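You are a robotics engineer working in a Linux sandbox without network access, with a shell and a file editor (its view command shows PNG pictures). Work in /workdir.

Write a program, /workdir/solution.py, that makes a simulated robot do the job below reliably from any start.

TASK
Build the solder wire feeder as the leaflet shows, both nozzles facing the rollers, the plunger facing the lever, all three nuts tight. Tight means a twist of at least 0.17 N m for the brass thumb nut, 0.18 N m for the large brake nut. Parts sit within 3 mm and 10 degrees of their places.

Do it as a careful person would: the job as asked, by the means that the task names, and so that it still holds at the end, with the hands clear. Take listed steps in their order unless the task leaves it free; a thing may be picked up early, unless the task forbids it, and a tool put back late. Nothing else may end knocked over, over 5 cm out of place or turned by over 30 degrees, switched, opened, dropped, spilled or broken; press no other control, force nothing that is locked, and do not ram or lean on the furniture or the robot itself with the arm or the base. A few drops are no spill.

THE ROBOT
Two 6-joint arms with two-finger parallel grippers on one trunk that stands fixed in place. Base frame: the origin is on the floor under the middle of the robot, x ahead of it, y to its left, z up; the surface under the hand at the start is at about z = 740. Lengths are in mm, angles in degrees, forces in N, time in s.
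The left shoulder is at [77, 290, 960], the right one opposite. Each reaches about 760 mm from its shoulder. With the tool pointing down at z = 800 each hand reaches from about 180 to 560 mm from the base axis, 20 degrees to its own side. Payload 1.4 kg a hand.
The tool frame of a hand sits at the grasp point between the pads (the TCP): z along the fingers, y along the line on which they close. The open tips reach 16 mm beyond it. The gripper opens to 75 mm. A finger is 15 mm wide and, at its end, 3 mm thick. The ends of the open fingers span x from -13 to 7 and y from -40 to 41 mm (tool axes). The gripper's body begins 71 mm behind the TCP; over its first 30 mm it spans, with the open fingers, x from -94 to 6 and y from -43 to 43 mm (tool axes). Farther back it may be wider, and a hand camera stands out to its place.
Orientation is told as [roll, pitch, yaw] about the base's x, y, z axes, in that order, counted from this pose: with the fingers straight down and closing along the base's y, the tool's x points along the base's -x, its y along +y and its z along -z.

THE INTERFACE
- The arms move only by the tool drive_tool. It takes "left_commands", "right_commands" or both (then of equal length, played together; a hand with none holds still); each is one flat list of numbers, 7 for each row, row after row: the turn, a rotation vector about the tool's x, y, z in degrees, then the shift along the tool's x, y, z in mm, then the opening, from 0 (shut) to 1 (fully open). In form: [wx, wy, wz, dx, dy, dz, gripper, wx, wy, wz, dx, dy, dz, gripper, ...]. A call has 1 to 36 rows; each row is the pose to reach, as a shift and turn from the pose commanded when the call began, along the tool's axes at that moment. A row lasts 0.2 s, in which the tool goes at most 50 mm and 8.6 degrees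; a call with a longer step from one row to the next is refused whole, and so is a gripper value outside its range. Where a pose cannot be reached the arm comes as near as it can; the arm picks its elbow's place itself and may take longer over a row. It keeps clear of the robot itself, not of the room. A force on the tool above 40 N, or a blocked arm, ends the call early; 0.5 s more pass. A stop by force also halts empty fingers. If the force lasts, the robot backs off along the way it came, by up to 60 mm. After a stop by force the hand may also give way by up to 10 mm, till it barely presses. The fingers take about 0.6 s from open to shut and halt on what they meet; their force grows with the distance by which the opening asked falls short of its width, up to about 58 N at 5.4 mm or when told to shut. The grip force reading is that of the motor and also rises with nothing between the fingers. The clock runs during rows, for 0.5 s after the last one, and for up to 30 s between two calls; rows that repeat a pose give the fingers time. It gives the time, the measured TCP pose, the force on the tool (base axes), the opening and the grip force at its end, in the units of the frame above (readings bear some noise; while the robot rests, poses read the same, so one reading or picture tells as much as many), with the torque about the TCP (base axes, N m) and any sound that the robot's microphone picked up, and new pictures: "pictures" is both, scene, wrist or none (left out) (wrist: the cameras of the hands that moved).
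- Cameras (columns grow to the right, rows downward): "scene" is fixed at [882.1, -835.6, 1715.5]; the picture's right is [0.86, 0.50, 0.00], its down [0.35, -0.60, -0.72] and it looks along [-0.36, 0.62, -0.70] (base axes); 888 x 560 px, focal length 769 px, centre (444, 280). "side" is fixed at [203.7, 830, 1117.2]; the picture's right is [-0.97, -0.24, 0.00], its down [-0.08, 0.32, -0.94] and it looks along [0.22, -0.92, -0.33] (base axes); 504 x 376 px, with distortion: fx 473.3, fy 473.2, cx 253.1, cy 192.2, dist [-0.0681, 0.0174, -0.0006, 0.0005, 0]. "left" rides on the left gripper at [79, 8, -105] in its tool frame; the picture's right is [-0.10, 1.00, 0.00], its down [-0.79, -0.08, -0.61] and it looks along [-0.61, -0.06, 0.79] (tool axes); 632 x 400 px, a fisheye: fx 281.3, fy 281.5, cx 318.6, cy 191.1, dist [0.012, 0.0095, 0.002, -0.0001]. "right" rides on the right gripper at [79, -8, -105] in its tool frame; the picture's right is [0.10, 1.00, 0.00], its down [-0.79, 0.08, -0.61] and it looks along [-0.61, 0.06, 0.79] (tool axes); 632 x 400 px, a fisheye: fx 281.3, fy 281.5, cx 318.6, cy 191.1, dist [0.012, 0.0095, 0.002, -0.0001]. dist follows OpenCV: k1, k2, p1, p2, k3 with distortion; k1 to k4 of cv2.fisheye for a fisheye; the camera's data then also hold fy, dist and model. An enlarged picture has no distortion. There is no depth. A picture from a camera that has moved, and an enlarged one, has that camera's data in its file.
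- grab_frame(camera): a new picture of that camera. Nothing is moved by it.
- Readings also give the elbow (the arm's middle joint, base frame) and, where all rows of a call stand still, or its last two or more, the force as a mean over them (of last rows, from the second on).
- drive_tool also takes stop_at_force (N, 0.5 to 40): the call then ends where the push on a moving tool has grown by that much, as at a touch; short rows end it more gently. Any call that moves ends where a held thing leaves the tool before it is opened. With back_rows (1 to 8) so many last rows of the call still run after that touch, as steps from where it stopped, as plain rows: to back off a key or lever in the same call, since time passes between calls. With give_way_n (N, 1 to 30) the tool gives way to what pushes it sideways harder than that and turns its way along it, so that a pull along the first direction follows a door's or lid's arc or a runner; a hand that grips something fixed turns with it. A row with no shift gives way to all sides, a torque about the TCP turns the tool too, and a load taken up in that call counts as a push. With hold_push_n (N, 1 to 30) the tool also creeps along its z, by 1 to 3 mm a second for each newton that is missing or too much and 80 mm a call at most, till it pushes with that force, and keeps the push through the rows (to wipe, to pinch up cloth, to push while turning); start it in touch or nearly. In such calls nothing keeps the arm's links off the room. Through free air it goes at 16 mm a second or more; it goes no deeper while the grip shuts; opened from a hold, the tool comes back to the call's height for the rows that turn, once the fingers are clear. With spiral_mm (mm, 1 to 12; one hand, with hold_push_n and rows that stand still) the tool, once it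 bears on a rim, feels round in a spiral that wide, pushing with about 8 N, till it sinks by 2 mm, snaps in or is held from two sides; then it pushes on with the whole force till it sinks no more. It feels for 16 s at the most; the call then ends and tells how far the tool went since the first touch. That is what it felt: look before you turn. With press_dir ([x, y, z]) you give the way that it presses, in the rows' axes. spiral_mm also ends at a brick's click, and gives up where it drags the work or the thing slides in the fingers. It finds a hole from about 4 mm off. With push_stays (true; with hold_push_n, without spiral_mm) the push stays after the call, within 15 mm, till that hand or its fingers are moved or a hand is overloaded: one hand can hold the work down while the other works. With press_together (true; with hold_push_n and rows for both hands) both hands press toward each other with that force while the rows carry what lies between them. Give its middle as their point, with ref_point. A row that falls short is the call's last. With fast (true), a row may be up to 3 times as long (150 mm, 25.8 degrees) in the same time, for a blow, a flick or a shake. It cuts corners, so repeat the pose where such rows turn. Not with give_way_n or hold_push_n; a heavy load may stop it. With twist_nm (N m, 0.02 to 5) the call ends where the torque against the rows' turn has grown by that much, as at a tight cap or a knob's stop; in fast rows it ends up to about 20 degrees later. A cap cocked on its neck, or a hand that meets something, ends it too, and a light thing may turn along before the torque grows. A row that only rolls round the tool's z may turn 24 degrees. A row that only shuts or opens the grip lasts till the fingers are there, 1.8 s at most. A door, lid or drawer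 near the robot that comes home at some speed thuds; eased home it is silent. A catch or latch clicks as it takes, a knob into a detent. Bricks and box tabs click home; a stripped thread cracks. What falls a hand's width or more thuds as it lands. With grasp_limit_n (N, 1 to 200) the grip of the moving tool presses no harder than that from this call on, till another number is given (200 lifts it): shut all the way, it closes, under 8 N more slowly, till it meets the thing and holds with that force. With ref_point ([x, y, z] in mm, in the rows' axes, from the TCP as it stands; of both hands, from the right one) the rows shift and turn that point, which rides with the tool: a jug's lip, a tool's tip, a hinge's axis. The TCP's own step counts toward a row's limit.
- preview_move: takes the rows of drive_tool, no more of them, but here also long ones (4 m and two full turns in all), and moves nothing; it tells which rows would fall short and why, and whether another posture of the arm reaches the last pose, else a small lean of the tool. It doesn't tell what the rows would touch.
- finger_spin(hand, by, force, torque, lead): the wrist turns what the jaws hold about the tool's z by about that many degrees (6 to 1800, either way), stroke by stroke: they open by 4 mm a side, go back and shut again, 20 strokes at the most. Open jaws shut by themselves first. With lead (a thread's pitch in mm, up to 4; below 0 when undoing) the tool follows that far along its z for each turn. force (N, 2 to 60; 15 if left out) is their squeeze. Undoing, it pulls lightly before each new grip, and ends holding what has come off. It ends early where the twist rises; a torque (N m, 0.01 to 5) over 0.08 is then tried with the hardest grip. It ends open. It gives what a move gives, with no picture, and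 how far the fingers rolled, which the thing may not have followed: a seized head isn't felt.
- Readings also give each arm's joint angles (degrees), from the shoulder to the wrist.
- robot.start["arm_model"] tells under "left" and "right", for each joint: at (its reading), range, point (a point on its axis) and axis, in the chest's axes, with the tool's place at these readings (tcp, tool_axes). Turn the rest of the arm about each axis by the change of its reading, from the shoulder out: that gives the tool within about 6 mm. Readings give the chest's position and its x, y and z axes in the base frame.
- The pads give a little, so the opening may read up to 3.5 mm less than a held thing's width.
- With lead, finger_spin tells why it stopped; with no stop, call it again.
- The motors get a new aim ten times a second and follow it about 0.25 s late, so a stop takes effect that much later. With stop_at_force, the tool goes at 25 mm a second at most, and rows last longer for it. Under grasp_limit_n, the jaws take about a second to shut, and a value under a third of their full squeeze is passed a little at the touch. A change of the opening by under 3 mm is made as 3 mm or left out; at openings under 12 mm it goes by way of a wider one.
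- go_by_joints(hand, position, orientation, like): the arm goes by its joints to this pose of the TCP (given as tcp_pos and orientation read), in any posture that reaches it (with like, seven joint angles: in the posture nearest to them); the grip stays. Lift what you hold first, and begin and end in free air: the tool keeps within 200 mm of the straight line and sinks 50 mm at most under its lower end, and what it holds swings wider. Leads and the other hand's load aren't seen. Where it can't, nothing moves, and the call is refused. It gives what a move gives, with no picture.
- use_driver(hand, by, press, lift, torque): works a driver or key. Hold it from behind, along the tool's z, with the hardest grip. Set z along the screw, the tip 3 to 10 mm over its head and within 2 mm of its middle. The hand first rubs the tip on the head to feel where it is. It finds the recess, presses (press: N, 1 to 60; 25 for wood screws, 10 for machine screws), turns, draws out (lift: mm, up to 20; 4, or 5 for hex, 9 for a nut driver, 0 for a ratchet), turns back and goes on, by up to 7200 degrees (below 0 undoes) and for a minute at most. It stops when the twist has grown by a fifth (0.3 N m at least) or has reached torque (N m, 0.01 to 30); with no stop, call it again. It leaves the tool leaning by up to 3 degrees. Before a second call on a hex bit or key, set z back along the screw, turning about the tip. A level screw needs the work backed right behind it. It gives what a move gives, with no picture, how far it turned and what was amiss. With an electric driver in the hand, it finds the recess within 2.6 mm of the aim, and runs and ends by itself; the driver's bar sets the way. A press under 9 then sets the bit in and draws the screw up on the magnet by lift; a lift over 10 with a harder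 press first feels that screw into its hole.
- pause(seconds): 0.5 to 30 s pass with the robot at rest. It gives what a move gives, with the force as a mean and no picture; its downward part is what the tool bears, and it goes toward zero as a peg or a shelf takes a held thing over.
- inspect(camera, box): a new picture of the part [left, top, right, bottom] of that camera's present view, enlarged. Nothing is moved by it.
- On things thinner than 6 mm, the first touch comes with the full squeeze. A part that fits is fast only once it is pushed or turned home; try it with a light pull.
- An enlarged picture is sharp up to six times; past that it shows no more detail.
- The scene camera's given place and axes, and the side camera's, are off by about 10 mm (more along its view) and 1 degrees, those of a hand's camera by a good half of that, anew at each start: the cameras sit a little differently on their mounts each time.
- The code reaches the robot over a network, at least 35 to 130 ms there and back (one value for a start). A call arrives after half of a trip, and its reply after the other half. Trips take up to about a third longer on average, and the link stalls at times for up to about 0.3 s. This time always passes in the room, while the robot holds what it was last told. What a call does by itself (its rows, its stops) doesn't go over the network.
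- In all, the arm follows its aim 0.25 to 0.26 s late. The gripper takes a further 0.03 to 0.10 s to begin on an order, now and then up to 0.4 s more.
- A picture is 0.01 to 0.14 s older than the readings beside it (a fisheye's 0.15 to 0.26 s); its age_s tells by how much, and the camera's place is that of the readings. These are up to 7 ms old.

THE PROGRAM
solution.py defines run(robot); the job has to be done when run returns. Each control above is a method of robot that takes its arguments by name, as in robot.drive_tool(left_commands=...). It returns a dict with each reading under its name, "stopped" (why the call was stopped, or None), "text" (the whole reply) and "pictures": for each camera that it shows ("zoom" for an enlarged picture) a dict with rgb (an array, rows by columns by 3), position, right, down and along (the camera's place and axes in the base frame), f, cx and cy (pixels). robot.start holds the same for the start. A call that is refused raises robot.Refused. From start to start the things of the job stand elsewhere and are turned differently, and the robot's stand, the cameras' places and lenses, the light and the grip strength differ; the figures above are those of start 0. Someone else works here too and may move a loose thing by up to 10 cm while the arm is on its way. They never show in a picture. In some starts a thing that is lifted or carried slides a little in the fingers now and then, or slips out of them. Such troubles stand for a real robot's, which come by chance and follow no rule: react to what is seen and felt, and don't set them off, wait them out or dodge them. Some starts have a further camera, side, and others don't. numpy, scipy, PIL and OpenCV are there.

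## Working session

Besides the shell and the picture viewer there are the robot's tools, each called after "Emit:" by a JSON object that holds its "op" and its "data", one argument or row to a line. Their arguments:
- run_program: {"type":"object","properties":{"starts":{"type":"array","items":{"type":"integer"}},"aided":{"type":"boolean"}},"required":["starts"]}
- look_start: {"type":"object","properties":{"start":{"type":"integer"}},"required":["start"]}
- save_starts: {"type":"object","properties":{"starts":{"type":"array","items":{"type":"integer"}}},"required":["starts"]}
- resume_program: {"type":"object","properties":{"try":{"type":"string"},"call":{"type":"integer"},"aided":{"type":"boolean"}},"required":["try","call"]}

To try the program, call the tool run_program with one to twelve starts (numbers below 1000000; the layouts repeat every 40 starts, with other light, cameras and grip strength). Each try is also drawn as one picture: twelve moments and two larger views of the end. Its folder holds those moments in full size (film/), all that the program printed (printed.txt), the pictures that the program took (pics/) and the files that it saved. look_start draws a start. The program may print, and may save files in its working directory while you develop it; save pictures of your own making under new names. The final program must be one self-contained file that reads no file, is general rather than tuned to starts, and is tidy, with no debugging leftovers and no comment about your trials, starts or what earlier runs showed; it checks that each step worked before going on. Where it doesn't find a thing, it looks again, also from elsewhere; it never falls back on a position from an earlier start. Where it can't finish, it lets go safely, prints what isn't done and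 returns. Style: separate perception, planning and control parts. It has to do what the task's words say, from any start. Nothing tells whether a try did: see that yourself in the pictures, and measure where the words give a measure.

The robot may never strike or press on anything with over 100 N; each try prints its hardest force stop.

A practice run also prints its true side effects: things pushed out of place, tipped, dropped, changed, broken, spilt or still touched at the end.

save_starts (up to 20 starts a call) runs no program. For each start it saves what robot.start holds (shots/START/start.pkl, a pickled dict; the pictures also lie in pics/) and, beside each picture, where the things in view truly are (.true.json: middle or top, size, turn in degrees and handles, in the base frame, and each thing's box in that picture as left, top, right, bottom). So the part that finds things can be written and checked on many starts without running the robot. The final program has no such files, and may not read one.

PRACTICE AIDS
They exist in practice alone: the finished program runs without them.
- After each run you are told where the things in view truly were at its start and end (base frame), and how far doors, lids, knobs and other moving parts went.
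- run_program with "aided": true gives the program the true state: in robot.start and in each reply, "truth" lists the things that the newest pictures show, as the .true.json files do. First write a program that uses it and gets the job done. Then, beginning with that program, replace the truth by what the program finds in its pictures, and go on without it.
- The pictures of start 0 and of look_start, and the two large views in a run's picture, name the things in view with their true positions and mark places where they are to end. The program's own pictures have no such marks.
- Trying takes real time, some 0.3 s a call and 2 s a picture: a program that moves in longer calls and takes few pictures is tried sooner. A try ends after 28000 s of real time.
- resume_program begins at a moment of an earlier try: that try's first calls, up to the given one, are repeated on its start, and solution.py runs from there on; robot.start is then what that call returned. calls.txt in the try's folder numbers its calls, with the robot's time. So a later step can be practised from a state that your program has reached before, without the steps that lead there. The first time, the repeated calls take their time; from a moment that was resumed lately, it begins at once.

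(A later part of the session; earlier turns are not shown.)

```bash
cd /workdir; cat src/g_arm.py; cat src/c_kinematics.py
```

```text
# =============================================================================
# Control: one arm
# =============================================================================

class Setback(Exception):
    """A step did not work out; it may when tried again."""


class Failure(Exception):
    """The job cannot be finished."""


class Arm:
    """An arm with its hand camera. Poses here are true ones: the readings, corrected by what is known of their errors."""

    FULL_OPENING = 75.0
    SMALLEST_MOVE = np.array([0.04, 0.06, 0.1, 0.1, 0.1, 0.2])

    def __init__(self, robot, name):
        self.robot, self.name, self.side = robot, name, 1 if name == "left" else -1
        self.lens = robot.start["pictures"][name]
        self.errors = np.zeros(12)
        self.play = np.zeros(6)
        self.aim = self._read_pose(robot.start)
        self.aim_doubt = 1.0
        self.joints = inverse(self.side, self.aim)
        self.jaws = self.FULL_OPENING
        self.held = None
        self.grasp = np.eye(4)
        axes = np.transpose([self.lens[axis] for axis in ("right", "down", "along")])
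        self.given_mount = inv(self.aim) @ make_pose(axes, self.lens["position"])
        self._read(robot.start)

    # ----- readings

    def _read_pose(self, reply):
        turn = Rotation.from_euler("xyz", reply[f"{self.name}_orientation"], degrees=True)
        return make_pose(turn.as_matrix(), reply[f"{self.name}_tcp_pos"]) @ DOWN

    def _read(self, reply):
        self._pass_through(inverse(self.side, self._read_pose(reply)))
        self.opening = reply[f"{self.name}_opening"]
        self.force = np.array(reply[f"{self.name}_contact_force"])
        self.torque = np.array(reply[f"{self.name}_ft_torque"])

    def _pass_through(self, joints):
        self.play = np.clip(self.play + (joints - self.joints) / BACKLASH, -1, 1)
        self.joints = joints

    def tool_at(self, joints, errors=None):
        return forward(self.side, joints + sag(joints) + (self.errors if errors is None else errors)[:6])

    def camera_with(self, errors):
        return self.tool_at(self.joints - BACKLASH * self.play, errors) @ self.given_mount @ from_twist(errors[6:])

    @property
    def mount(self):
        return self.given_mount @ from_twist(self.errors[6:])

    @property
    def tool(self):
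        return self.tool_at(self.joints - BACKLASH * self.play)

    @property
    def camera(self):
        return self.tool @ self.mount

    def joints_for(self, tools):
        """The readings at which the tool truly has these poses."""
        joints = inverse(self.side, tools, self.errors[:6])
        return joints - sag(joints) - self.errors[:6]

    def room_at(self, tools):
        return joint_room(inverse(self.side, tools, self.errors[:6]) - self.errors[:6])

    # ----- camera

    def look(self, points, border=6):
        """An enlarged picture that takes in these points of the camera's frame."""
        lens = self.lens
        radius = np.maximum(norm(points[:, :2], axis=1), 1e-6)
        angle = np.arctan2(radius, points[:, 2])
        angle *= 1 + lens["dist"][0] * angle ** 2
        pixels = lens["f"] * points[:, :2] * (angle / radius)[:, None] + (lens["cx"], lens["cy"])
        rows, columns = np.shape(lens["rgb"])[:2]
        first, last = np.array([columns / 2 - 210, 0]), np.array([columns / 2 + 210, rows])
        low, high = np.clip([pixels.min(0) - border, pixels.max(0) + border], first, last)
        half = np.clip((high - low).max() / 2, 53, 170)
        middle = np.clip((low + high) / 2, first + half, last - half)
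        box = [float(v) for v in np.r_[middle - half, middle + half]]
        return Picture(self.robot.inspect(camera=self.name, box=box)["pictures"]["zoom"])

    # ----- motion

    def follow(self, path, jaws=None, rest=2, free=True, **options):
        """Drive through postures, one a row, leading each joint by its friction and backlash.

        free tells that the hand touches nothing on the way. Gives the reason for a stop, if there was one.
        """
        self.jaws = self.jaws if jaws is None else min(jaws, self.FULL_OPENING)
        motors, aims, play, links = [self.joints], [], self.play, self.joints - BACKLASH * self.play
        for joints in path:
            way = np.clip((joints - links) / self.SMALLEST_MOVE, -1, 1)
            play, links = np.where(np.abs(way) == 1, (way, joints), (play, links))
            motors.append(joints + BACKLASH * play)
            aims.append(forward(self.side, motors[-1] + FRICTION_LAG * way))
        most = 25 if options.get("fast") else 8.4
        aims = [row for a, b in zip([self.aim] + aims, aims) for row in between(a, b, 48, most)]
        self.aim_doubt += 0.1 + 0.1 * len(aims)
        for first in range(0, len(aims), 32):
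            line = [self.aim] + aims[first:first + 32]
            reply = self._drive(line[1:] + [aims[-1]] * rest * (first + 32 >= len(aims)), **options)
            if reply["stopped"]:
                self._read(reply)
                pose = self._read_pose(reply)
                self.aim = pose if "measured" in reply["stopped"] else nearest_on(line, pose)
                self.aim_doubt += 2
                return reply["stopped"]
        for joints in motors[:-1]:
            self._pass_through(joints)
        self._read(reply)
        if free and rest:
            self._trim_aim(self.joints - motors[-4:][0])
        return None

    def _trim_aim(self, moved):
        """The motors' aim wanders; what friction does not explain of their lag is put down to that."""
        aimed = inverse(self.side, self.aim)
        lag = aimed - self.joints
        lag -= np.where(np.abs(moved) > 0.15, FRICTION_LAG * np.sign(moved), np.clip(lag, -FRICTION_LAG, FRICTION_LAG))
        self.aim_doubt /= 1 + self.aim_doubt
        self.aim = forward(self.side, aimed - self.aim_doubt * lag)

    def _drive(self, aims, **stops):
        rows = np.c_[np.roll(to_twist(inv(self.aim) @ np.array(aims)), 3, axis=1),
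                     np.full(len(aims), self.jaws / self.FULL_OPENING)]
        reply = self.robot.drive_tool(**{f"{self.name}_commands": rows.ravel().tolist()}, **stops)
        self.aim = aims[-1]
        return reply

    def set_jaws(self, opening, rows=1, **options):
        self.jaws = min(opening, self.FULL_OPENING)
        self._read(self._drive([self.aim] * rows, **options))

    def glide(self, *goals, pace=8.0, **options):
        """Move the tool along straight lines, pace mm a row."""
        tools = [pose for a, b in zip([self.tool, *goals], goals) for pose in between(a, b, pace)]
        return self.follow(self.joints_for(np.array(tools)), **options)

    def settle(self, goal, tolerance, tries=3):
        """Correct the tool's place until it is near a goal."""
        for _ in range(tries):
            if norm((self.tool - goal)[:3, 3] * (1, 1, 0.7)) < tolerance:
                break
            self.glide(goal)

    def underside(self, tool):
        """Height of the lowest point of the fingers and of what they hold."""
        points = [FINGERTIP] if self.held is None else apply(self.grasp, self.held.kind.shape.points)
        return apply(tool, points)[:, 2].min()

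    def travel(self, goal, **options):
        """Go up, swing over and come down to a pose."""
        tool = self.tool
        up, over = (shift(z=max(CRUISE - self.underside(pose), 0)) @ pose for pose in (tool, goal))
        tools = between(tool, up, 18) + swing(self.side, up, over) + between(over, goal, 18) + [goal] * 4
        path = self.joints_for(np.array(tools))
        # A braking arm coasts through the play of its first joint: overshoot and ease back, so that the play is known.
        path[-7:, 0] += np.sign(path[-1, 0] - self.joints[0]) * np.array([0.6, 0.6, 0.6, 0.6, 0.4, 0.2, 0])
        stopped = self.follow(path, **options)
        if stopped:
            raise Setback(f"the {self.name} arm was stopped on its way: {stopped}")
# =============================================================================
# Kinematics of an arm; all functions take many postures at once
# =============================================================================

DOWN = np.diag([-1.0, 1.0, -1.0, 1.0])
UPPER_ARM, FOREARM, WRIST, HAND = 264.0, (-60, 0, 245), 74.73, (43.75, 0, 165.8)
STRAIGHT = np.degrees(np.arctan2(-FOREARM[0], FOREARM[2]))
LOWEST = np.array([-140, -80, STRAIGHT + 13, -86, 6, -116])
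HIGHEST = np.array([165, 110, 165, 86, 174, 116])
FRICTION_LAG = np.array([0.08, 0.24, 0.14, 0.46, 0.52, 0.53])
BACKLASH = np.array([0.15, 0.03, 0.02, 0.03, 0.1, 0.06])


def shoulder(side):
    return np.array([59.76, 300.0 * side, 960.28])


def bearing(side, point):
    x, y = point[:2] - shoulder(side)[:2]
    return np.degrees(np.arctan2(y, x))


def pointing(yaw, tilt):
    """The tool's orientation, its fingers tilted from the vertical toward the heading yaw."""
    return rot_z(yaw) @ rot_y(-tilt) @ DOWN


def forward(side, joints):
    q = np.moveaxis(joints, -1, 0)
    return (shift(*shoulder(side)) @ rot_z(-side * q[0]) @ shift(20) @ rot_y(q[1]) @ shift(z=UPPER_ARM)
            @ rot_y(q[2]) @ shift(*FOREARM) @ rot_y(q[3]) @ shift(z=WRIST)
            @ rot_x(side * (90 - q[4])) @ rot_z(-side * q[5]) @ shift(*HAND))


def inverse(side, tools, offsets=None):
    """Joint angles for tool poses. Given the joints' offsets from their readings, they stop at the limits."""
    def angle(y, x):
        return np.degrees(np.arctan2(y, x))

    lowest, highest = (LOWEST - 13, HIGHEST + 13) if offsets is None else (LOWEST + offsets, HIGHEST + offsets)
    x, y, z = np.moveaxis(tools[..., :3, 3] - tools[..., :3, :3] @ HAND - shoulder(side), -1, 0)
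    heading = angle(y, x)
    axes = rot_z(-heading) @ tools
    pitch = angle(axes[..., 0, 2], axes[..., 2, 2]) % 360
    axes = rot_y(-pitch) @ axes
    out = np.hypot(x, y) - 20 - WRIST * np.sin(np.radians(pitch))
    up = z - WRIST * np.cos(np.radians(pitch))
    fore = norm(FOREARM)
    cosine = (out ** 2 + up ** 2 - UPPER_ARM ** 2 - fore ** 2) / (2 * UPPER_ARM * fore)
    bend = np.arccos(np.clip(cosine, -1, np.cos(np.radians(lowest[2] - STRAIGHT))))
    lean = angle(out, up) - angle(fore * np.sin(bend), UPPER_ARM + fore * np.cos(bend))
    elbow = np.degrees(bend) + STRAIGHT
    joints = (-side * heading, lean, elbow, pitch - lean - elbow,
              90 - side * angle(-axes[..., 1, 2], axes[..., 2, 2]), -side * angle(-axes[..., 0, 1], axes[..., 0, 0]))
    return np.clip(np.stack(joints, -1), lowest, highest)


def joint_room(joints):
    """Degrees left before the nearest limit."""
    return np.minimum(joints - LOWEST, HIGHEST - joints).min(-1)


def sag(joints):
    """How far the arm's weight bends the joints beyond their readings."""
    q = np.radians(np.moveaxis(joints, -1, 0))
    pitch, none = q[1] + q[2] + q[3], 0 * q[0]
    return np.stack([none, 0.34 * np.sin(q[1]), none, 0.44 * np.sin(pitch), -0.2 * np.cos(q[4]) * np.cos(pitch), none], -1)
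```

```bash
cd /workdir; cat src/h_skills.py
```

```text
# =============================================================================
# Control: the job
# =============================================================================

FRESH_GRASP = (1.2, 0.5, 1.2, 1, 1.5, 2)
SAME_GRASP = (0.4, 0.3, 0.4, 0.1, 0.15, 0.1)
LIGHT_GRIP, FULL_GRIP = 25, 200
TIGHT = 0.45


def upright(pose):
    return shift(*pose[:3, 3]) @ rot_z(yaw_of(pose))


class Fitter:
    def __init__(self, robot):
        self.arms = [Arm(robot, "left"), Arm(robot, "right")]
        self.world = World(self.arms)
        self.parked = set()

    def use(self, arm):
        """Clear the way for one arm."""
        for other in set(self.arms) - self.parked - {arm}:
            other.travel(park_pose(other), rest=0)
        self.parked = set(self.arms) - {arm}

    # ----- finding things

    def view(self, arm, point, distance, turn=0.0):
        self.use(arm)
        arm.travel(view_pose(arm, np.array([*point[:2], COVER_RESTS]), distance, turn), jaws=arm.FULL_OPENING)

    def look_around(self, arm, wanted):
        picture = arm.look(np.array([(-0.55, -0.3, 1), (0.55, -0.3, 1)]))
        self.world.discover(arm, picture, [thing for thing in wanted if not thing.known])
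        self.world.map_ground(arm, picture)

    def search(self, thing, *likely):
        """Look for a thing from one place after another: at the likely points, then ever farther from the first."""
        grid = itertools.product((330, 480, 620), (-400, -200, 0, 200, 400))
        points = [*likely, *sorted(grid, key=lambda point: norm(np.subtract(point, likely[0])))]
        for point, turn in itertools.product(points, (0, 45)):
            if thing.known:
                return
            arm = self.arms[0 if point[1] >= 0 else 1]
            self.view(arm, point, 340, turn * arm.side)
            self.look_around(arm, self.world.things if self.world.housing.known else [thing])
        if not thing.known:
            raise Failure(f"the {thing.kind.name} is nowhere to be seen")

    def survey(self):
        world = self.world
        for arm, tray in zip(self.arms, world.trays):
            middle = world.pose(world.housing)[:2, 3] if world.housing.known else (400, 0)
            self.view(arm, middle, 380)
            calibrated = world.sight_fingers(arm)
            self.look_around(arm, [world.housing]) if not world.housing.known else world.sight(arm, world.housing)
            self.search(world.housing, middle)
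            for turn in (-65, 65):
                self.view(arm, world.pose(world.housing)[:2, 3], 270, turn * arm.side)
                calibrated = calibrated or world.sight_fingers(arm)
                world.sight(arm, world.housing)
            self.view(arm, (350, 130 * arm.side), 380)
            self.look_around(arm, [])
            self.view(arm, (490, 320 * arm.side), 400)
            self.look_around(arm, [tray])
            if tray.known:
                self.view(arm, world.pose(tray)[:2, 3], 340)
            self.look_around(arm, [tray] + [part for part in world.parts if part.kind is not COVER])
        trays = [world.pose(tray)[:2, 3] for tray in world.trays if tray.known]
        for part in sorted(world.parts, key=lambda part: part.kind is not COVER):
            self.search(part, *(trays if trays and part.kind is not COVER else [(600, 0)]))

    # ----- carrying

    def find_again(self, arm, thing, expected):
        """A part's pose as the arm sees it now, if it still lies where the plan has it."""
        seen = self.world.sight(arm, thing)
        if seen is None:
            thing.known = False
            raise Setback(f"the {thing.kind.name} is not where it was")
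        seen = alike(upright(seen), expected, thing.kind)
        if norm(to_twist(inv(expected) @ seen)) > 14:
            raise Setback(f"the {thing.kind.name} has been moved")
        return seen

    def reach_down(self, arm, goal):
        if arm.glide(shift(z=max((arm.tool - goal)[2, 3] - 8, 0)) @ goal, goal, pace=5, stop_at_force=14):
            if (arm.tool - goal)[2, 3] > 3:
                raise Setback("the fingers met something on their way down")

    def pull(self, pull, thing):
        arm, expected = pull.arm, self.world.pose(thing)
        self.use(arm)
        arm.travel(shift(z=22) @ pull.start, jaws=0)
        offset = shift(*(self.find_again(arm, thing, expected) - expected)[:3, 3])
        self.reach_down(arm, offset @ pull.start)
        arm.glide(offset @ pull.end, pace=2, free=False, stop_at_force=15)
        self.world.put(thing, pull.outcome, 4, 1, 6)
        arm.glide(shift(z=30) @ arm.tool)
        self.find_again(arm, thing, pull.outcome)
        note("pulled", to_twist(inv(pull.outcome) @ self.world.pose(thing)))

    def pick(self, leg, thing):
        arm, kind = leg.arm, thing.kind
        self.use(arm)
        clear = kind.shape.points[:, 2].max() - apply(leg.grip.tool, FINGERTIP)[2] + 18
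        arm.travel(shift(z=clear) @ leg.start @ leg.grip.tool, jaws=leg.grip.width + 13)
        seen = self.find_again(arm, thing, leg.start)
        self.reach_down(arm, seen @ leg.grip.tool)
        note("reached", to_twist(inv(arm.tool) @ seen @ leg.grip.tool))
        seen = self.find_again(arm, thing, seen)
        note("seen", to_twist(inv(arm.tool) @ seen @ leg.grip.tool))
        arm.settle(seen @ leg.grip.tool, 1.6, 5)
        grasp = inv(arm.tool) @ seen
        arm.set_jaws(0, 3, grasp_limit_n=FULL_GRIP)
        note("closed", to_twist(grasp @ leg.grip.tool), arm.opening, arm.force)
        if abs(arm.opening + 1.3 - leg.grip.width) > 3:
            raise Setback(f"the fingers did not close on the {kind.name}")
        arm.held, arm.grasp = thing, shift(y=-(grasp @ leg.grip.tool)[1, 3]) @ grasp
        if arm.glide(shift(z=28) @ arm.tool) or not self.world.sight_held(arm, FRESH_GRASP):
            raise Setback(f"the {kind.name} did not come up in the fingers")
        note("grasp", to_twist(leg.grip.tool @ arm.grasp))

    def let_go(self, arm, room=8):
        arm.set_jaws(arm.opening + room, 2)
        arm.held = None
        arm.glide(shift(z=30) @ arm.tool, pace=6)

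    def set_down(self, arm, pose):
        arm.travel(shift(z=14) @ pose @ inv(arm.grasp))
        self.world.sight_held(arm, SAME_GRASP)
        stopped = arm.glide(shift(z=-2.5) @ pose @ inv(arm.grasp), pace=3, free=False, stop_at_force=8)
        note("set down", stopped, to_twist(inv(pose) @ arm.tool @ arm.grasp), arm.force)
        self.world.put(arm.held, pose, 2, 1, 2)
        self.let_go(arm, 12)

    # ----- fitting

    def sight_housing(self, arm):
        housing = self.world.sight(arm, self.world.housing)
        if housing is None:
            self.world.housing.known = False
            raise Setback("the housing is not where it was")
        return housing

    def sight_seat(self, leg, step):
        """The seat of the held part as the arm sees it now."""
        arm, world = leg.arm, self.world
        housing = self.sight_housing(arm)
        if not world.sight_held(arm, SAME_GRASP):
            raise Setback(f"the {step.kind.name} is not in the fingers as it was")
        slide = to_twist(arm.grasp @ leg.grip.tool)
        if norm(slide[:3]) > 7 or norm(slide[3:]) > 15:
            raise Setback(f"the {step.kind.name} has slid in the fingers")
        seat = alike(housing @ step.seat, leg.end, step.kind)
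        note("seat", to_twist(inv(seat) @ arm.tool @ arm.grasp), "slide", slide)
        return seat

    def misplacement(self, leg, step):
        """How far the held part is seen to be beside its seat, and above it."""
        seat = self.sight_seat(leg, step)
        pose = inv(seat) @ leg.arm.tool @ leg.arm.grasp
        return norm(pose[:2, 3]), apply(pose, step.kind.holes)[:, 2].max()

    def thread_on(self, leg, step, seat):
        """Lower the held part onto the tips of its pins. Tells whether they went in."""
        arm, tips = leg.arm, shift(z=step.entry) @ seat @ inv(leg.arm.grasp)
        arm.settle(shift(z=3) @ tips, 1.5, 2)
        arm.glide(shift(z=-4.5 if step.pitch else -6) @ tips, pace=2.5, free=False)
        note("plunge", to_twist(inv(seat @ shift(z=step.entry)) @ arm.tool @ arm.grasp), arm.force)
        if (tips - arm.tool)[2, 3] < (1 if step.pitch else 2.5):
            return False
        beside, above = self.misplacement(leg, step)
        note("CONTACT", step.kind.name, beside, above - step.entry)
        return step.entry - above > (max(0.6, beside - 0.3) if step.pitch else 3)

    def push_home(self, leg, step, seat):
        """Slide the held part down its pins. Tells whether it got to its seat."""
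        arm = leg.arm
        for _ in range(3):
            arm.glide(shift(z=-2) @ seat @ inv(arm.grasp), pace=3, free=False, stop_at_force=10)
            note("down", to_twist(inv(seat) @ arm.tool @ arm.grasp), arm.force)
            if (arm.tool @ arm.grasp - seat)[2, 3] < 1.5:
                break
        beside, above = self.misplacement(leg, step)
        note("BOTTOM", step.kind.name, beside, above)
        return beside < 3 and above < 2

    def start_thread(self, leg, step, seat):
        """Turn a nut that sits on the tip of its stud till the thread holds it. Tells whether it does."""
        arm, pose = leg.arm, shift(z=step.entry - 4) @ seat
        terrain = Terrain(self.world, arm.held)
        span = np.clip(free_turn(arm, terrain, pose, inv(arm.grasp), leg.grip.width + 8)[1][0], 20, 120)
        self.turn(arm, pose, inv(arm.grasp), 0, span, 8, free=False)
        beside, above = self.misplacement(leg, step)
        note("STARTED", step.kind.name, span, beside, above - step.entry)
        if step.entry - above > beside - 1.3:
            return True
        self.turn(arm, pose, inv(arm.grasp), span, -10, 8, free=False)
        return False

    def insert(self, leg, thing, step):
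        """Put the held part in its place, trying anew where it lands on top of its pins."""
        arm, finish = leg.arm, self.start_thread if step.pitch else self.push_home
        arm.travel(shift(z=step.entry + 9) @ leg.end @ inv(arm.grasp))
        seat = self.sight_seat(leg, step)
        for attempt in range(20):
            arm.glide(shift(z=step.entry + 3) @ seat @ inv(arm.grasp), pace=4)
            aside = apply(rot_z(137 * attempt), (np.clip(0.25 * (attempt - 3), 0, 1.6), 0, 0))
            seat = shift(*aside) @ self.sight_seat(leg, step)
            if self.thread_on(leg, step, seat) and finish(leg, step, seat):
                note("INSERTED", step.kind.name, attempt + 1)
                self.let_go(arm)
                arm.set_jaws(60)
                return self.check_seated(arm, thing, step, step.entry if step.pitch else 2)
        raise Setback(f"the {step.kind.name} does not go onto its place")

    def check_seated(self, arm, thing, step, height):
        """See that a part is on its pins, no more than height above its seat."""
        thing.seat = step.seat @ shift(z=height - 2)
        seen = self.world.sight_seated(arm, thing, step.seat, step.entry + 1)
        if seen is None:
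            thing.seat, thing.known = None, False
            raise Setback(f"the {step.kind.name} is not in its place")
        error = to_twist(inv(step.seat) @ alike(seen, step.seat, step.kind))
        note("seated", error, "eye", apply(inv(self.world.pose(thing)), arm.camera[:3, 3]))
        if norm(error[:2]) > 3 or error[2] > height or norm(error[3:]) > 7:
            self.world.put(thing, self.world.pose(self.world.housing) @ seen, 1, 1, 2)
            raise Setback(f"the {step.kind.name} does not sit right")

    # ----- nuts

    def turn(self, arm, pose, tool, start, end, pace, **options):
        """Take the hand round a nut's axis, clockwise from one angle to another."""
        angles = np.linspace(start, end, int(abs(end - start) / pace) + 2)[1:]
        return arm.follow(arm.joints_for(pose @ rot_z(-angles) @ tool), fast=pace > 8, **options)

    def tighten(self, arm, pose, tool, span):
        """Turn on with a hard grip, little by little. Tells whether the twist got high enough."""
        arm.set_jaws(0, grasp_limit_n=FULL_GRIP)
        angle = 0
        while angle < min(span, 90):
            step = np.clip((TIGHT - arm.torque[2]) / 0.04, 3, 9)
            self.turn(arm, pose, tool, angle, angle + step, 5, free=False)
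            angle += step
            note("tighten", angle, arm.torque, arm.force, arm.opening)
            if arm.torque[2] > TIGHT:
                return True
        return False

    def screw_down(self, thing, step):
        stroke = plan_stroke(self.world, thing, step)
        arm, tool, wide = stroke.arm, stroke.grip.tool, stroke.grip.width + 12
        note("stroke", arm.name, stroke.span, 180 - tilt_of(tool))
        self.use(arm)
        arm.travel(shift(z=step.entry + 25) @ stroke.start @ tool, jaws=wide)
        seat = alike(self.sight_housing(arm) @ step.seat, stroke.start, step.kind)
        height, snug = step.entry - 2, False
        self.reach_down(arm, shift(z=height) @ seat @ tool)
        while height > -3:
            pose = shift(z=max(height, 0)) @ seat
            arm.settle(pose @ tool, 2.2, 2)
            if snug or height < -1:
                if self.tighten(arm, pose, tool, stroke.span):
                    self.let_go(arm, 12)
                    return self.check_seated(arm, thing, step, 2)
                snug = False
            else:
                arm.set_jaws(0, grasp_limit_n=LIGHT_GRIP)
                snug = self.turn(arm, pose, tool, 0, stroke.span, 21, free=False, rest=0, twist_nm=0.15)
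            turned = wrap(-yaw_of(inv(pose) @ arm.tool @ inv(tool)) - 120) + 120
            note("turned", turned, height, bool(snug), arm.torque, arm.opening, (arm.tool - pose @ tool)[:3, 3])
            height -= step.pitch * max(turned, 30) / 360
            arm.set_jaws(wide)
            self.turn(arm, shift(z=max(height, 0)) @ seat, tool, turned, 0, 21)
        raise Setback(f"the {step.kind.name} does not get tight")

    # ----- the leaflet

    def recover(self, leg):
        """Empty the hands and lift them after a setback."""
        for arm in set(self.arms) - self.parked:
            thing = arm.held
            if thing and arm.opening > 2:
                self.set_down(arm, plan_put_back(self.world, leg, thing))
                continue
            if thing:
                self.world.put(thing, arm.tool @ arm.grasp, 1, 1, 1)
                thing.known = False
            self.let_go(arm)

    def fit(self, step):
        world, leg = self.world, None
        thing = next(part for part in world.parts if part.kind is step.kind and part.seat is None)
        for _ in range(10):
            try:
                for wanted in (world.housing, thing):
                    self.search(wanted, world.pose(wanted)[:2, 3])
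                if thing.seat is None:
                    terrain = Terrain(world, thing)
                    leg = plan_leg(world, terrain, thing, step, world.pose(thing))
                    pull = plan_pull(world, terrain, thing, step) if thing.kind is COVER else None
                    note("leg", leg, pull and (pull.arm.name, pull.cost, yaw_of(inv(world.pose(thing)) @ pull.outcome), pull.arm.joints_for(pull.start)))
                    if pull and not (leg and leg.cost < pull.cost):
                        self.pull(pull, thing)
                        continue
                    if leg is None:
                        thing.known = False
                        raise Setback(f"no hand can take the {thing.kind.name} where it lies")
                    self.pick(leg, thing)
                    if not leg.final:
                        self.set_down(leg.arm, leg.end)
                        continue
                    self.insert(leg, thing, step)
                if step.pitch:
                    self.screw_down(thing, step)
                return world.finish(thing)
            except Setback as setback:
                print(f"{setback}; trying again")
                self.recover(leg)
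        raise Failure(f"the {thing.kind.name} could not be fitted")


def run(robot):
    fitter = Fitter(robot)
    fitter.survey()
    for step in LEAFLET:
        fitter.fit(step)
    fitter.use(None)
```

```bash
cd /workdir; cat src/d_edges.py src/e_world.py
```

```text
# =============================================================================
# Perception: fitting the edges of known shapes to pictures
# =============================================================================

class Picture:
    """An undistorted picture; poses given to it are in the camera's frame."""

    DIRECTIONS = 8

    def __init__(self, data):
        self.rgb = np.asarray(data["rgb"])
        self.smooth = cv2.GaussianBlur(self.rgb.astype(np.float32), (0, 0), 0.7)
        self.f = data["f"]
        self.centre = np.array([data["cx"], data["cy"]]) - 0.5
        self.size = np.array(self.rgb.shape[1::-1])

    def project(self, points):
        return self.f * points[..., :2] / np.maximum(points[..., 2:], 1.0) + self.centre

    def rays(self, pixels):
        flat = (np.asarray(pixels, float) - self.centre) / self.f
        return np.concatenate([flat, np.ones_like(flat[..., :1])], axis=-1)

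    def shows(self, pixels, border=3):
        return ((pixels > border) & (pixels < self.size - 1 - border)).all(-1)

    def colours(self, pixels):
        return cv2.remap(self.smooth, pixels.astype(np.float32), None, cv2.INTER_LINEAR,
                         borderMode=cv2.BORDER_REPLICATE)

    def cells(self, pixels):
        whole = np.clip(np.rint(pixels), 0, self.size - 1).astype(int)
        return whole[..., 1], whole[..., 0]

    @cached_property
    def hsv(self):
        return cv2.cvtColor(cv2.blur(self.smooth, (3, 3)) / 255, cv2.COLOR_RGB2HSV)

    def has_colour(self, pixels, colour):
        (low, high), hsv = np.transpose(colour), self.hsv[self.cells(pixels)]
        hsv[..., 0] = (hsv[..., 0] - low[0]) % 360 + low[0]
        return ((hsv >= low) & (hsv <= high + 1e-3)).all(-1) & self.shows(pixels)

    @cached_property
    def edge_map(self):
        """For each direction and pixel, the nearest edge pixel of about that direction."""
        soft = cv2.GaussianBlur(self.smooth, (0, 0), 0.8)
        dx, dy = (cv2.Sobel(soft, cv2.CV_32F, *order) for order in ((1, 0), (0, 1)))
        level = max(22.0, 4.0 * np.median(np.hypot(dx, dy)[::4, ::4]))
        rows, columns = np.nonzero(cv2.Canny(dx.astype(np.int16), dy.astype(np.int16), level, 1.7 * level, None, True))
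        dx, dy = dx[rows, columns], dy[rows, columns]
        heading = np.degrees(np.arctan2(2 * (dx * dy).sum(1), (dx * dx - dy * dy).sum(1))) / 2 + 90
        nearest = np.empty((self.DIRECTIONS, *self.rgb.shape[:2], 2), np.int16)
        for k in range(self.DIRECTIONS):
            chosen = np.abs(wrap(heading - k * 180 / self.DIRECTIONS, 180)) < 21
            blank = np.ones(self.rgb.shape[:2], np.uint8)
            blank[rows[chosen], columns[chosen]] = 0
            labels = cv2.distanceTransformWithLabels(blank, cv2.DIST_L2, 3, labelType=cv2.DIST_LABEL_PIXEL)[1]
            nearest[k] = np.vstack([(-999, -999), np.c_[columns, rows][chosen]]).astype(np.int16)[labels]
        return nearest

    def nearest_edge(self, pixels, along):
        direction = np.rint(np.arctan2(along[..., 1], along[..., 0]) * self.DIRECTIONS / np.pi).astype(int)
        return self.edge_map[(direction % self.DIRECTIONS, *self.cells(pixels))]


class Outline:
    """The edge samples of a shape that one picture shows, a few pixels apart."""

    STEP = 0.5

    def __init__(self, picture, shape, pose, blockers=(), spacing=4.0, most=900):
        self.picture = picture
        eye = inv(pose)[:3, 3]
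        index = shape.facing(eye)
        pixels = picture.project(apply(pose, shape.samples[index, :3]))
        ahead = picture.project(apply(pose, shape.samples[index, :3] + shape.samples[index, 3:6])) - pixels
        length = norm(ahead, axis=1) * picture.shows(pixels)
        keep = np.flatnonzero(np.diff(np.cumsum(length) // max(spacing, length.sum() / most), prepend=0) > 0)
        keep = keep[~shape.hides(eye, shape.samples[index[keep], :3], -0.06)]
        for other, other_pose, margin in blockers:
            into = inv(other_pose) @ pose
            keep = keep[~other.hides(apply(into, eye), apply(into, shape.samples[index[keep], :3]), margin)]
        self.index = index[keep]
        self.points = shape.samples[self.index, :3]
        self.weight = shape.samples[self.index, 13]
        self.pixels = pixels[keep]
        self.along = ahead[keep] / length[keep, None]
        self.normal = self.along[:, ::-1] * (1, -1)
        self.play = self._play(shape, self.slopes(pose))

    def _play(self, shape, slopes):
        """Pixels that each sample moves when a part shifts or turns on its pins by its usual play."""
        moves = [0.45 * np.c_[slopes[:, :2], slopes[:, 5] + slopes[:, :2] @ np.radians((y, -x))]
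                 * (shape.part[self.index, None] == part) for part, (x, y, _) in enumerate(shape.seats)]
        return np.hstack([slopes[:, :0]] + moves)

    def __len__(self):
        return len(self.index)

    def contrast(self, reach):
        """Offsets along the normals, and how clear an edge of the right direction lies at each."""
        offsets = np.arange(-np.ceil(reach) - 1.5, np.ceil(reach) + 1.6, self.STEP)
        line = self.pixels[:, None] + offsets[:, None] * self.normal[:, None]
        before, middle, after = (self.picture.colours(line + k * self.along[:, None]) for k in (-1.5, 0, 1.5))
        mean = (before + middle + after) / 3
        across = norm(mean[:, 2:] - mean[:, :-2], axis=2)
        lengthwise = norm(after - before, axis=2)[:, 1:-1] / 3
        return offsets[1:-1], np.maximum(across - lengthwise, 0)

    def match(self, spread, moved=0.0):
        """Find the likeliest edge near each sample, given their spread and how far they have moved, in pixels."""
        self.pixels = self.pixels + np.reshape(moved, (-1, 1)) * self.normal
        offsets, contrast = self.contrast(2.5 * spread)
        low, mid, high = contrast[:, :-2], contrast[:, 1:-1], contrast[:, 2:]
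        offsets = offsets[1:-1]
        wide = cv2.dilate(contrast, np.ones((1, 11), np.uint8))[:, 1:-1]
        peak = (mid > low) & (mid >= high) & (mid > 2.0) & (mid > 0.45 * wide)
        peak &= np.abs(offsets) <= 2.5 * spread
        score = peak * mid / (mid + 15) * np.exp(-0.5 * (offsets / spread) ** 2)
        best = score.argmax(1)
        low, mid, high, found = (a[np.arange(len(best)), best] for a in (low, mid, high, peak))
        fraction = 0.5 * (low - high) / np.minimum(low - 2 * mid + high, -1e-6)
        self.edge = self.pixels + (found * (offsets[best] + self.STEP * fraction))[:, None] * self.normal
        self.trust = found * mid ** 2 / (mid ** 2 + 30)

    def misfit(self, pose):
        return ((self.edge - self.picture.project(apply(pose, self.points))) * self.normal).sum(1)

    def slopes(self, pose):
        """Pixels that each sample moves along its normal for a twist in the shape's frame."""
        p = apply(pose, self.points)
        inward = -(self.normal * p[..., :2]).sum(-1, keepdims=True) / p[..., 2:]
        pull = np.concatenate([self.normal + 0 * inward, inward], -1) * self.picture.f / p[..., 2:] @ pose[..., :3, :3]
        return np.concatenate([pull, np.radians(np.cross(self.points, pull))], -1)


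@dataclass
class Fit:
    pose: np.ndarray
    support: float = 0.0                # share of the expected edges that were found
    count: int = 0
    evidence: float = 0.0               # edges found, less those missed
    information: np.ndarray = None      # what the pictures alone tell about a twist from the pose,
    pull: np.ndarray = None             # as a quadratic and a linear term


def fit_edges(picture, shape, guess, doubt, blockers, pose):
    """Refine a pose that is nearly right. doubt is the guess's spread, as a covariance."""
    stiffness, scale = inv(doubt), picture.f / norm(pose[:3, 3])
    tolerance, shifts = np.hypot(1.0, 0.13 * scale), np.zeros(shape.seats.size)
    for reach in (0.4, 0.24, 0, 0):
        outline = Outline(picture, shape, pose, blockers, most=900 + 100 * len(shape.seats))
        if len(outline) < 4:
            return Fit(pose)
        spread, play = np.hypot(reach * scale, 1.2 * tolerance), outline.play
        outline.match(spread, play @ shifts)
        for width in (1.0, 0.6, 0.4, 0.35, 0.35):
            misfit, slopes = outline.misfit(pose), outline.slopes(pose)
            left = misfit - play @ shifts
            weight = outline.trust * outline.weight / (1 + (left / (width * spread)) ** 2) ** 1.5 / (0.5 + 0.4 * spread) ** 2
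            absorb = np.linalg.solve(play.T * weight @ play + np.eye(len(shifts)), play.T * weight)
            weighted = (slopes - play @ (absorb @ slopes)).T * weight
            information, pull = weighted @ slopes, weighted @ misfit
            change = np.linalg.solve(information + stiffness, pull - stiffness @ to_twist(inv(guess) @ pose))
            pose, shifts = pose @ from_twist(change), absorb @ (misfit - slopes @ change)
    agrees = (np.abs(left) < tolerance) & (outline.trust > 0.2)
    return Fit(pose, np.average(agrees, weights=outline.weight), agrees.sum(), outline.weight @ (2 * agrees - 1),
               information, pull - information @ change)


def snap(picture, shape, guess, doubt, blockers, tries):
    """Draw many poses around a guess onto the nearest edges. Gives their scores and the poses."""
    outline = Outline(picture, shape, guess, blockers, 2.0, 80 + 12 * len(shape.solids))
    if len(outline) < 12:
        return np.zeros(1), guess[None]
    twists = np.random.default_rng(0).multivariate_normal(np.zeros(6), doubt, tries, method="cholesky")
    twists[0] = 0
    poses, stiffness = guess @ from_twist(twists), inv(doubt)
    fine = 1.0 + 0.2 * picture.f / norm(guess[:3, 3])
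    coarse = max(0.04 * norm(np.ptp(outline.pixels, axis=0)), 2 * fine)
    for width in np.geomspace(coarse, fine, 9):
        pixels = picture.project(apply(poses, outline.points))
        gap = picture.nearest_edge(pixels, outline.along) - pixels
        weight = outline.weight / (1 + (gap * gap).sum(-1) / width ** 2) ** 2 / width ** 2
        slopes = outline.slopes(poses)
        weighted = (slopes * weight[..., None]).swapaxes(1, 2)
        pull = weighted @ (gap * outline.normal).sum(-1, keepdims=True) - stiffness @ twists[..., None]
        poses = poses @ from_twist(np.linalg.solve(weighted @ slopes + stiffness, pull)[..., 0])
        twists = to_twist(inv(guess) @ poses)
    pixels = picture.project(apply(poses, outline.points))
    gap = picture.nearest_edge(pixels, outline.along) - pixels
    scores = np.exp(-0.5 * (gap * gap).sum(-1) / fine ** 2) @ outline.weight / (outline.weight.sum() + 3)
    return scores - 0.002 * (twists @ stiffness * twists).sum(1), poses


def locate(picture, shape, guesses, doubt, blockers=(), tries=40):
    """The best fit of a shape near any of the guesses."""
    found = [(score, pose, guess) for guess in guesses
             for score, pose in zip(*snap(picture, shape, guess, doubt, blockers, tries))]
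    found.sort(key=lambda item: -item[0])
    fits, starts = [], []
    for score, pose, guess in found:
        if len(fits) == 3 or score < found[0][0] - 0.15:
            break
        if all(norm(pose[:3, 3] - p[:3, 3]) > 1 or norm(pose[:3, :3] - p[:3, :3]) > 0.3 for p in starts):
            starts.append(pose)
            fits.append(fit_edges(picture, shape, guess, doubt, blockers, pose))
    return max(fits, key=lambda fit: fit.evidence)


def right_way_round(picture, kind, fit, blockers, margin):
    """A block's fit, turned round if its nozzle or plunger shows on the other side by a margin of edge points."""
    if kind not in (SPRING, GUIDE):
        return fit
    ahead, back = (fit_edges(picture, kind.shape, pose, spread_of(0.4, 0.4, 1, 1), blockers, pose)
                   for pose in fit.pose @ rot_z(np.array([0, 180])))
    note("    faces back", back.evidence - ahead.evidence)
    return back if back.evidence > ahead.evidence + margin else fit


def scan(picture, kind, plane, xs, ys, count):
    """Poses of a kind standing on a plane, best first, at which its top face matches the picture."""
    samples = kind.shape.samples
    rim = samples[(np.abs(samples[:, 2] - kind.top) < 0.01) & (np.abs(samples[:, 5]) < 0.01)]
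    run = np.cumsum(norm(rim[:, 3:6], axis=1))
    rim = rim[np.searchsorted(run, np.linspace(0, run[-1], 32, endpoint=False))]
    reach = norm(rim[:, :2], axis=1).max()
    step = max(1.5, reach / 18)
    grid = np.stack(np.meshgrid(np.arange(*xs, step), np.arange(*ys, step), 0.0), -1).reshape(-1, 1, 3)
    spots = picture.project(apply(plane, grid + [(*spot, kind.top) for spot in kind.spots]))
    grid = grid[picture.has_colour(spots, kind.colour).mean(1) >= (0.5 if kind.symmetry else 0.75)]
    if not len(grid):
        return []
    yaws = np.arange(0, 180, np.degrees(1.5 * step / reach)) if kind.symmetry > 90 else [0]
    scores = []
    for yaw in yaws:
        pixels, ahead = (picture.project(apply(plane, grid + apply(rot_z(yaw), points)))
                         for points in (rim[:, :3], rim[:, :3] + rim[:, 3:6]))
        gap = norm(picture.nearest_edge(pixels, ahead - pixels) - pixels, axis=2)
        scores.append(np.exp(-0.5 * (gap / (0.7 * step * picture.f / apply(plane, grid)[..., 2] + 0.5)) ** 2).mean(1))
    best, scores, poses = np.argmax(scores, axis=0), np.max(scores, axis=0), []
    while len(poses) < count and scores.max() > 0.35:
        k = scores.argmax()
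        poses.append(shift(*grid[k, 0]) @ rot_z(yaws[best[k]]))
        scores[norm(grid[:, 0] - grid[k], axis=1) < max(8, reach / 4)] = 0
    return poses
# =============================================================================
# Perception: where the things are, and how the arms' readings err
# =============================================================================

WORKSPACE = (170, 790), (-620, 620)


class Thing:
    def __init__(self, kind, slot):
        self.kind = kind
        self.shape = kind.shape  # the housing's grows with the parts that are done
        self.slot = slot        # its x, y, z and yaw in the world's state
        self.known = False
        self.seat = None        # its pose on the housing, once it is fitted
        self.done = False


class World:
    """A Kalman filter over the things' places and each arm's joint offsets and camera mount."""

    ARM_SPREAD = (0.8, 0.8, 0.8, 2.5, 2.5, 2.5, 3, 3, 6, 0.5, 0.5, 0.5)

    def __init__(self, arms):
        kinds = [BASE, TRAY, TRAY] + [step.kind for step in LEAFLET]
        self.arms = arms
        self.things = [Thing(kind, 12 * len(arms) + 4 * k + np.arange(4)) for k, kind in enumerate(kinds)]
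        self.housing, self.trays, self.parts = self.things[0], self.things[1:3], self.things[3:]
        self.covariance = np.diag(np.square(self.ARM_SPREAD * len(arms) + (0.0,) * 4 * len(kinds)))
        self.state = np.zeros(len(self.covariance))
        for k, arm in enumerate(arms):
            arm.errors = self.state[12 * k:12 * k + 12]
        self.cover_rests = None
        self.ground = np.stack(np.meshgrid(*[np.arange(*span, 5.0) for span in WORKSPACE], TABLE), -1)[:, :, 0]
        self.bare = np.zeros(self.ground.shape[:2], bool)

    def pose(self, thing, state=None):
        if thing.seat is not None:
            return self.pose(self.housing, state) @ thing.seat
        x, y, z, yaw = (self.state if state is None else state)[thing.slot]
        return shift(x, y, z) @ rot_z(yaw)

    def put(self, thing, pose, across, up, yaw):
        """Set a thing's place anew, with its spread."""
        thing.known, thing.seat = True, None
        self.state[thing.slot] = *pose[:3, 3], yaw_of(pose)
        self.covariance[thing.slot] = self.covariance[:, thing.slot] = 0
        self.loosen(thing, across, up, yaw)

    def loosen(self, thing, across, up, yaw):
        self.covariance[thing.slot, thing.slot] += np.square([across, across, up, yaw])

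    def finish(self, thing):
        thing.done = True
        self.housing.shape = self.housing.shape.joined(thing.shape, thing.seat)

    def standing(self):
        return [thing for thing in self.things
                if thing.known and not thing.done and all(arm.held is not thing for arm in self.arms)]

    def blockers(self, arm, subject, housing=None):
        """All that can hide the subject from the arm's camera; housing is its pose there, if just seen."""
        view, tool = inv(arm.camera), inv(arm.mount)
        housing = view @ self.pose(self.housing) if housing is None else housing
        found = gripper_blockers(tool, arm.opening, 0.6 if subject is arm.held else 1.2) + [(BEAM, view, 5)]
        if arm.held not in (None, subject):
            found.append((arm.held.shape, tool @ arm.grasp, 1.5))
        for thing in self.standing():
            if thing is not subject and thing.kind is not TRAY:
                pose = housing if thing is self.housing else view @ self.pose(thing)
                found.append((thing.shape, pose, 1.5 if subject is self.housing else -0.7))
        return found

    def _expect(self, predict):
        """A pose that follows from the state, its slopes and its covariance."""
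        guess = predict(self.state)
        slopes = to_twist(inv(guess) @ [predict(self.state + step) for step in 0.01 * np.eye(len(self.state))]).T / 0.01
        return guess, slopes, slopes @ self.covariance @ slopes.T

    def _learn(self, predict, fit, noise):
        guess, slopes, spread = self._expect(predict)
        gain = self.covariance @ slopes.T @ inv(np.eye(6) + fit.information @ (spread + noise))
        self.state += gain @ (fit.information @ to_twist(inv(guess) @ fit.pose) + fit.pull)
        self.covariance -= gain @ fit.information @ slopes @ self.covariance
        self.covariance = (self.covariance + self.covariance.T) / 2 + 1e-4 * np.eye(len(self.state))

    def _seen_by(self, arm, thing):
        return lambda state: inv(arm.camera_with(state[12 * self.arms.index(arm):][:12])) @ self.pose(thing, state)

    def _noise(self, thing, pose):
        own = spread_of(0.6, 0.6, 0.15, 0.15) if thing is self.housing else spread_of(1.2, 1.2, 1.0, 1.0)
        return own + carried(spread_of(0.2, 0.004 * norm(pose[:3, 3]), 0.1, 0.1), pose)

    def sight_fingers(self, arm):
        """Learn from the fingers' outline how the camera sits on the hand."""
        def predict(state):
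            return inv(arm.given_mount @ from_twist(state[12 * self.arms.index(arm):][6:12]))

        shape = finger_outline(arm.opening)
        guess, _, spread = self._expect(predict)
        fit = locate(arm.look(apply(guess, shape.points)), shape, [guess], 1.5 * spread, tries=300)
        if fit.support > 0.7:
            self._learn(predict, fit, spread_of(0.1, 0.1, 0.1, 0.1))
        return fit.support > 0.7

    def sight(self, arm, thing):
        """Look at a thing where it is expected. Gives its pose as this arm sees it now, or None."""
        predict, shape, picture = self._seen_by(arm, thing), thing.shape, None
        for across, yaw, tries in ((0.2, 0.1, 8), (6, 4, 200)) if thing is self.housing else ((1, 2, 20), (5, 12, 150)):
            self.loosen(thing, across, 0, yaw)
            guess, _, spread = self._expect(predict)
            picture = picture or arm.look(apply(guess, shape.points), 22)
            doubt = 2 * (spread + self._noise(thing, guess))
            fit = locate(picture, shape, [guess], doubt, self.blockers(arm, thing), tries)
            fit = right_way_round(picture, thing.kind, fit, self.blockers(arm, thing), 12)
            if fit.support > (0.72 if tries < 100 else 0.6) and fit.count > 40:
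                self.state[thing.slot[3]] += 180 * round(yaw_of(inv(guess) @ fit.pose) / 180)
                self._learn(predict, fit, self._noise(thing, guess))
                return arm.camera @ fit.pose
        return None

    def sight_held(self, arm, doubt):
        """Measure how the held part sits in the fingers. Tells whether it is there, as far as can be seen."""
        shape, guess, blockers = arm.held.shape, inv(arm.mount) @ arm.grasp, self.blockers(arm, arm.held)
        picture = arm.look(apply(guess, shape.points), 28)
        if len(Outline(picture, shape, guess, blockers)) < 60:
            return arm.opening > 2
        for spread, tries in ((doubt, 12), ((4, 0.7, 4, 2, 12, 3), 200)):
            middle = shift(*-apply(arm.grasp, (0, 0, arm.held.kind.top))) @ arm.grasp
            spread = carried(np.diag(np.square(spread)), middle) + spread_of(0, 0, 0, spread[4])
            fit = locate(picture, shape, [guess], spread, blockers, tries)
            if fit.support > (0.7 if tries < 100 else 0.55) and fit.count > 35:
                spin = 0 if arm.held.kind.symmetry else yaw_of(inv(guess) @ fit.pose)
                arm.grasp = arm.mount @ fit.pose @ rot_z(-spin)
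                return True
        return False

    def sight_seated(self, arm, thing, seat, rise=3.0):
        """A part's pose on the housing, looked for at its seat and above it; None if it is not there."""
        housing = self.sight(arm, self.housing)
        if housing is None:
            return None
        housing, shape = inv(arm.camera) @ housing, thing.kind.shape
        guesses = [housing @ seat @ shift(z=z) for z in np.arange(0, rise, 4.0)]
        picture = arm.look(np.vstack([apply(guess, shape.points) for guess in guesses]), 14)
        blockers = self.blockers(arm, thing, housing)
        fit = locate(picture, shape, guesses, spread_of(0.7, 2, 1.5, 2), blockers, 25)
        fit = right_way_round(picture, thing.kind, fit, blockers, 15)
        return inv(housing) @ fit.pose if fit.support > 0.55 and fit.count > 30 else None

    def discover(self, arm, picture, wanted):
        """Search a picture for the wanted things, and check each find in a closer one."""
        for kind in dict.fromkeys(thing.kind for thing in wanted):
            floor = {BASE: DECK, TRAY: TABLE, COVER: COVER_RESTS}.get(kind, TRAY_FLOOR)
            plane = inv(arm.camera) @ shift(z=floor)
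            for place in scan(picture, kind, plane, *WORKSPACE, 8):
                missing = [thing for thing in wanted if thing.kind is kind and not thing.known]
                if missing:
                    x, y = (arm.camera @ plane @ place)[:2, 3]
                    self._confirm(arm, picture, missing[0], shift(x, y, floor) @ rot_z(yaw_of(place)))

    def _confirm(self, arm, picture, thing, place):
        kind, predict = thing.kind, self._seen_by(arm, thing)
        rivals = [other for other in self.standing() if other in (self.trays if kind is TRAY else self.parts)]
        if any(norm(self.pose(other)[:2, 3] - place[:2, 3]) < (150 if kind is TRAY else 13) for other in rivals):
            return
        self.put(thing, place, 8, 0.3 if kind in (BASE, TRAY) else 6 if kind is COVER else 2, 5)
        thing.known = False
        guess, _, spread = self._expect(predict)
        doubt, blockers = 1.5 * (spread + self._noise(thing, guess)), self.blockers(arm, thing)
        turns = rot_z(np.array({360: (0, 180), 90: (0, 18, 36, 54, 72)}.get(kind.symmetry, (0,))))
        fit = locate(picture, thing.shape, guess @ turns, doubt, blockers, 200 if kind is BASE else 30)
        if fit.support < 0.5:
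            return
        closer = arm.look(apply(fit.pose, thing.shape.points), 12)
        fit = locate(closer, thing.shape, fit.pose @ turns, doubt / 2, blockers, 100 if kind is BASE else 30)
        fit = right_way_round(closer, kind, fit, blockers, 0)
        spots = closer.project(apply(fit.pose, [(*spot, kind.top) for spot in kind.spots]))
        whole = len(Outline(closer, thing.shape, fit.pose))
        if (fit.support > (0.77 if kind is TRAY else 0.68) and fit.count > max(0.5 * whole, 30)
                and closer.has_colour(spots, kind.colour).any()):
            note("found", kind.name, (arm.camera @ fit.pose)[:3, 3], fit.support, fit.count, whole)
            thing.known = True
            self.state[thing.slot[3]] += yaw_of(inv(guess) @ fit.pose)
            self.loosen(thing, 100, 0, 30)
            self._learn(predict, fit, 4 * self._noise(thing, guess))
            if kind is COVER and self.cover_rests is None:
                self.cover_rests = self.pose(thing)

    def map_ground(self, arm, picture):
        """Note where the picture shows the table's own colour."""
        pixels = picture.project(apply(inv(arm.camera), self.ground))
        shown = picture.shows(pixels)
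        for thing in self.standing():
            local = apply(inv(self.pose(thing)), self.ground)[..., :2]
            shown &= (np.abs(local) > thing.kind.shape.points[:, :2].max(0)).any(-1)
        if shown.any():
            colours = picture.colours(pixels) + 1
            tint = colours / colours.sum(-1, keepdims=True)
            self.bare |= shown & (norm(tint - np.median(tint[shown], axis=0), axis=-1) < 0.045)
```

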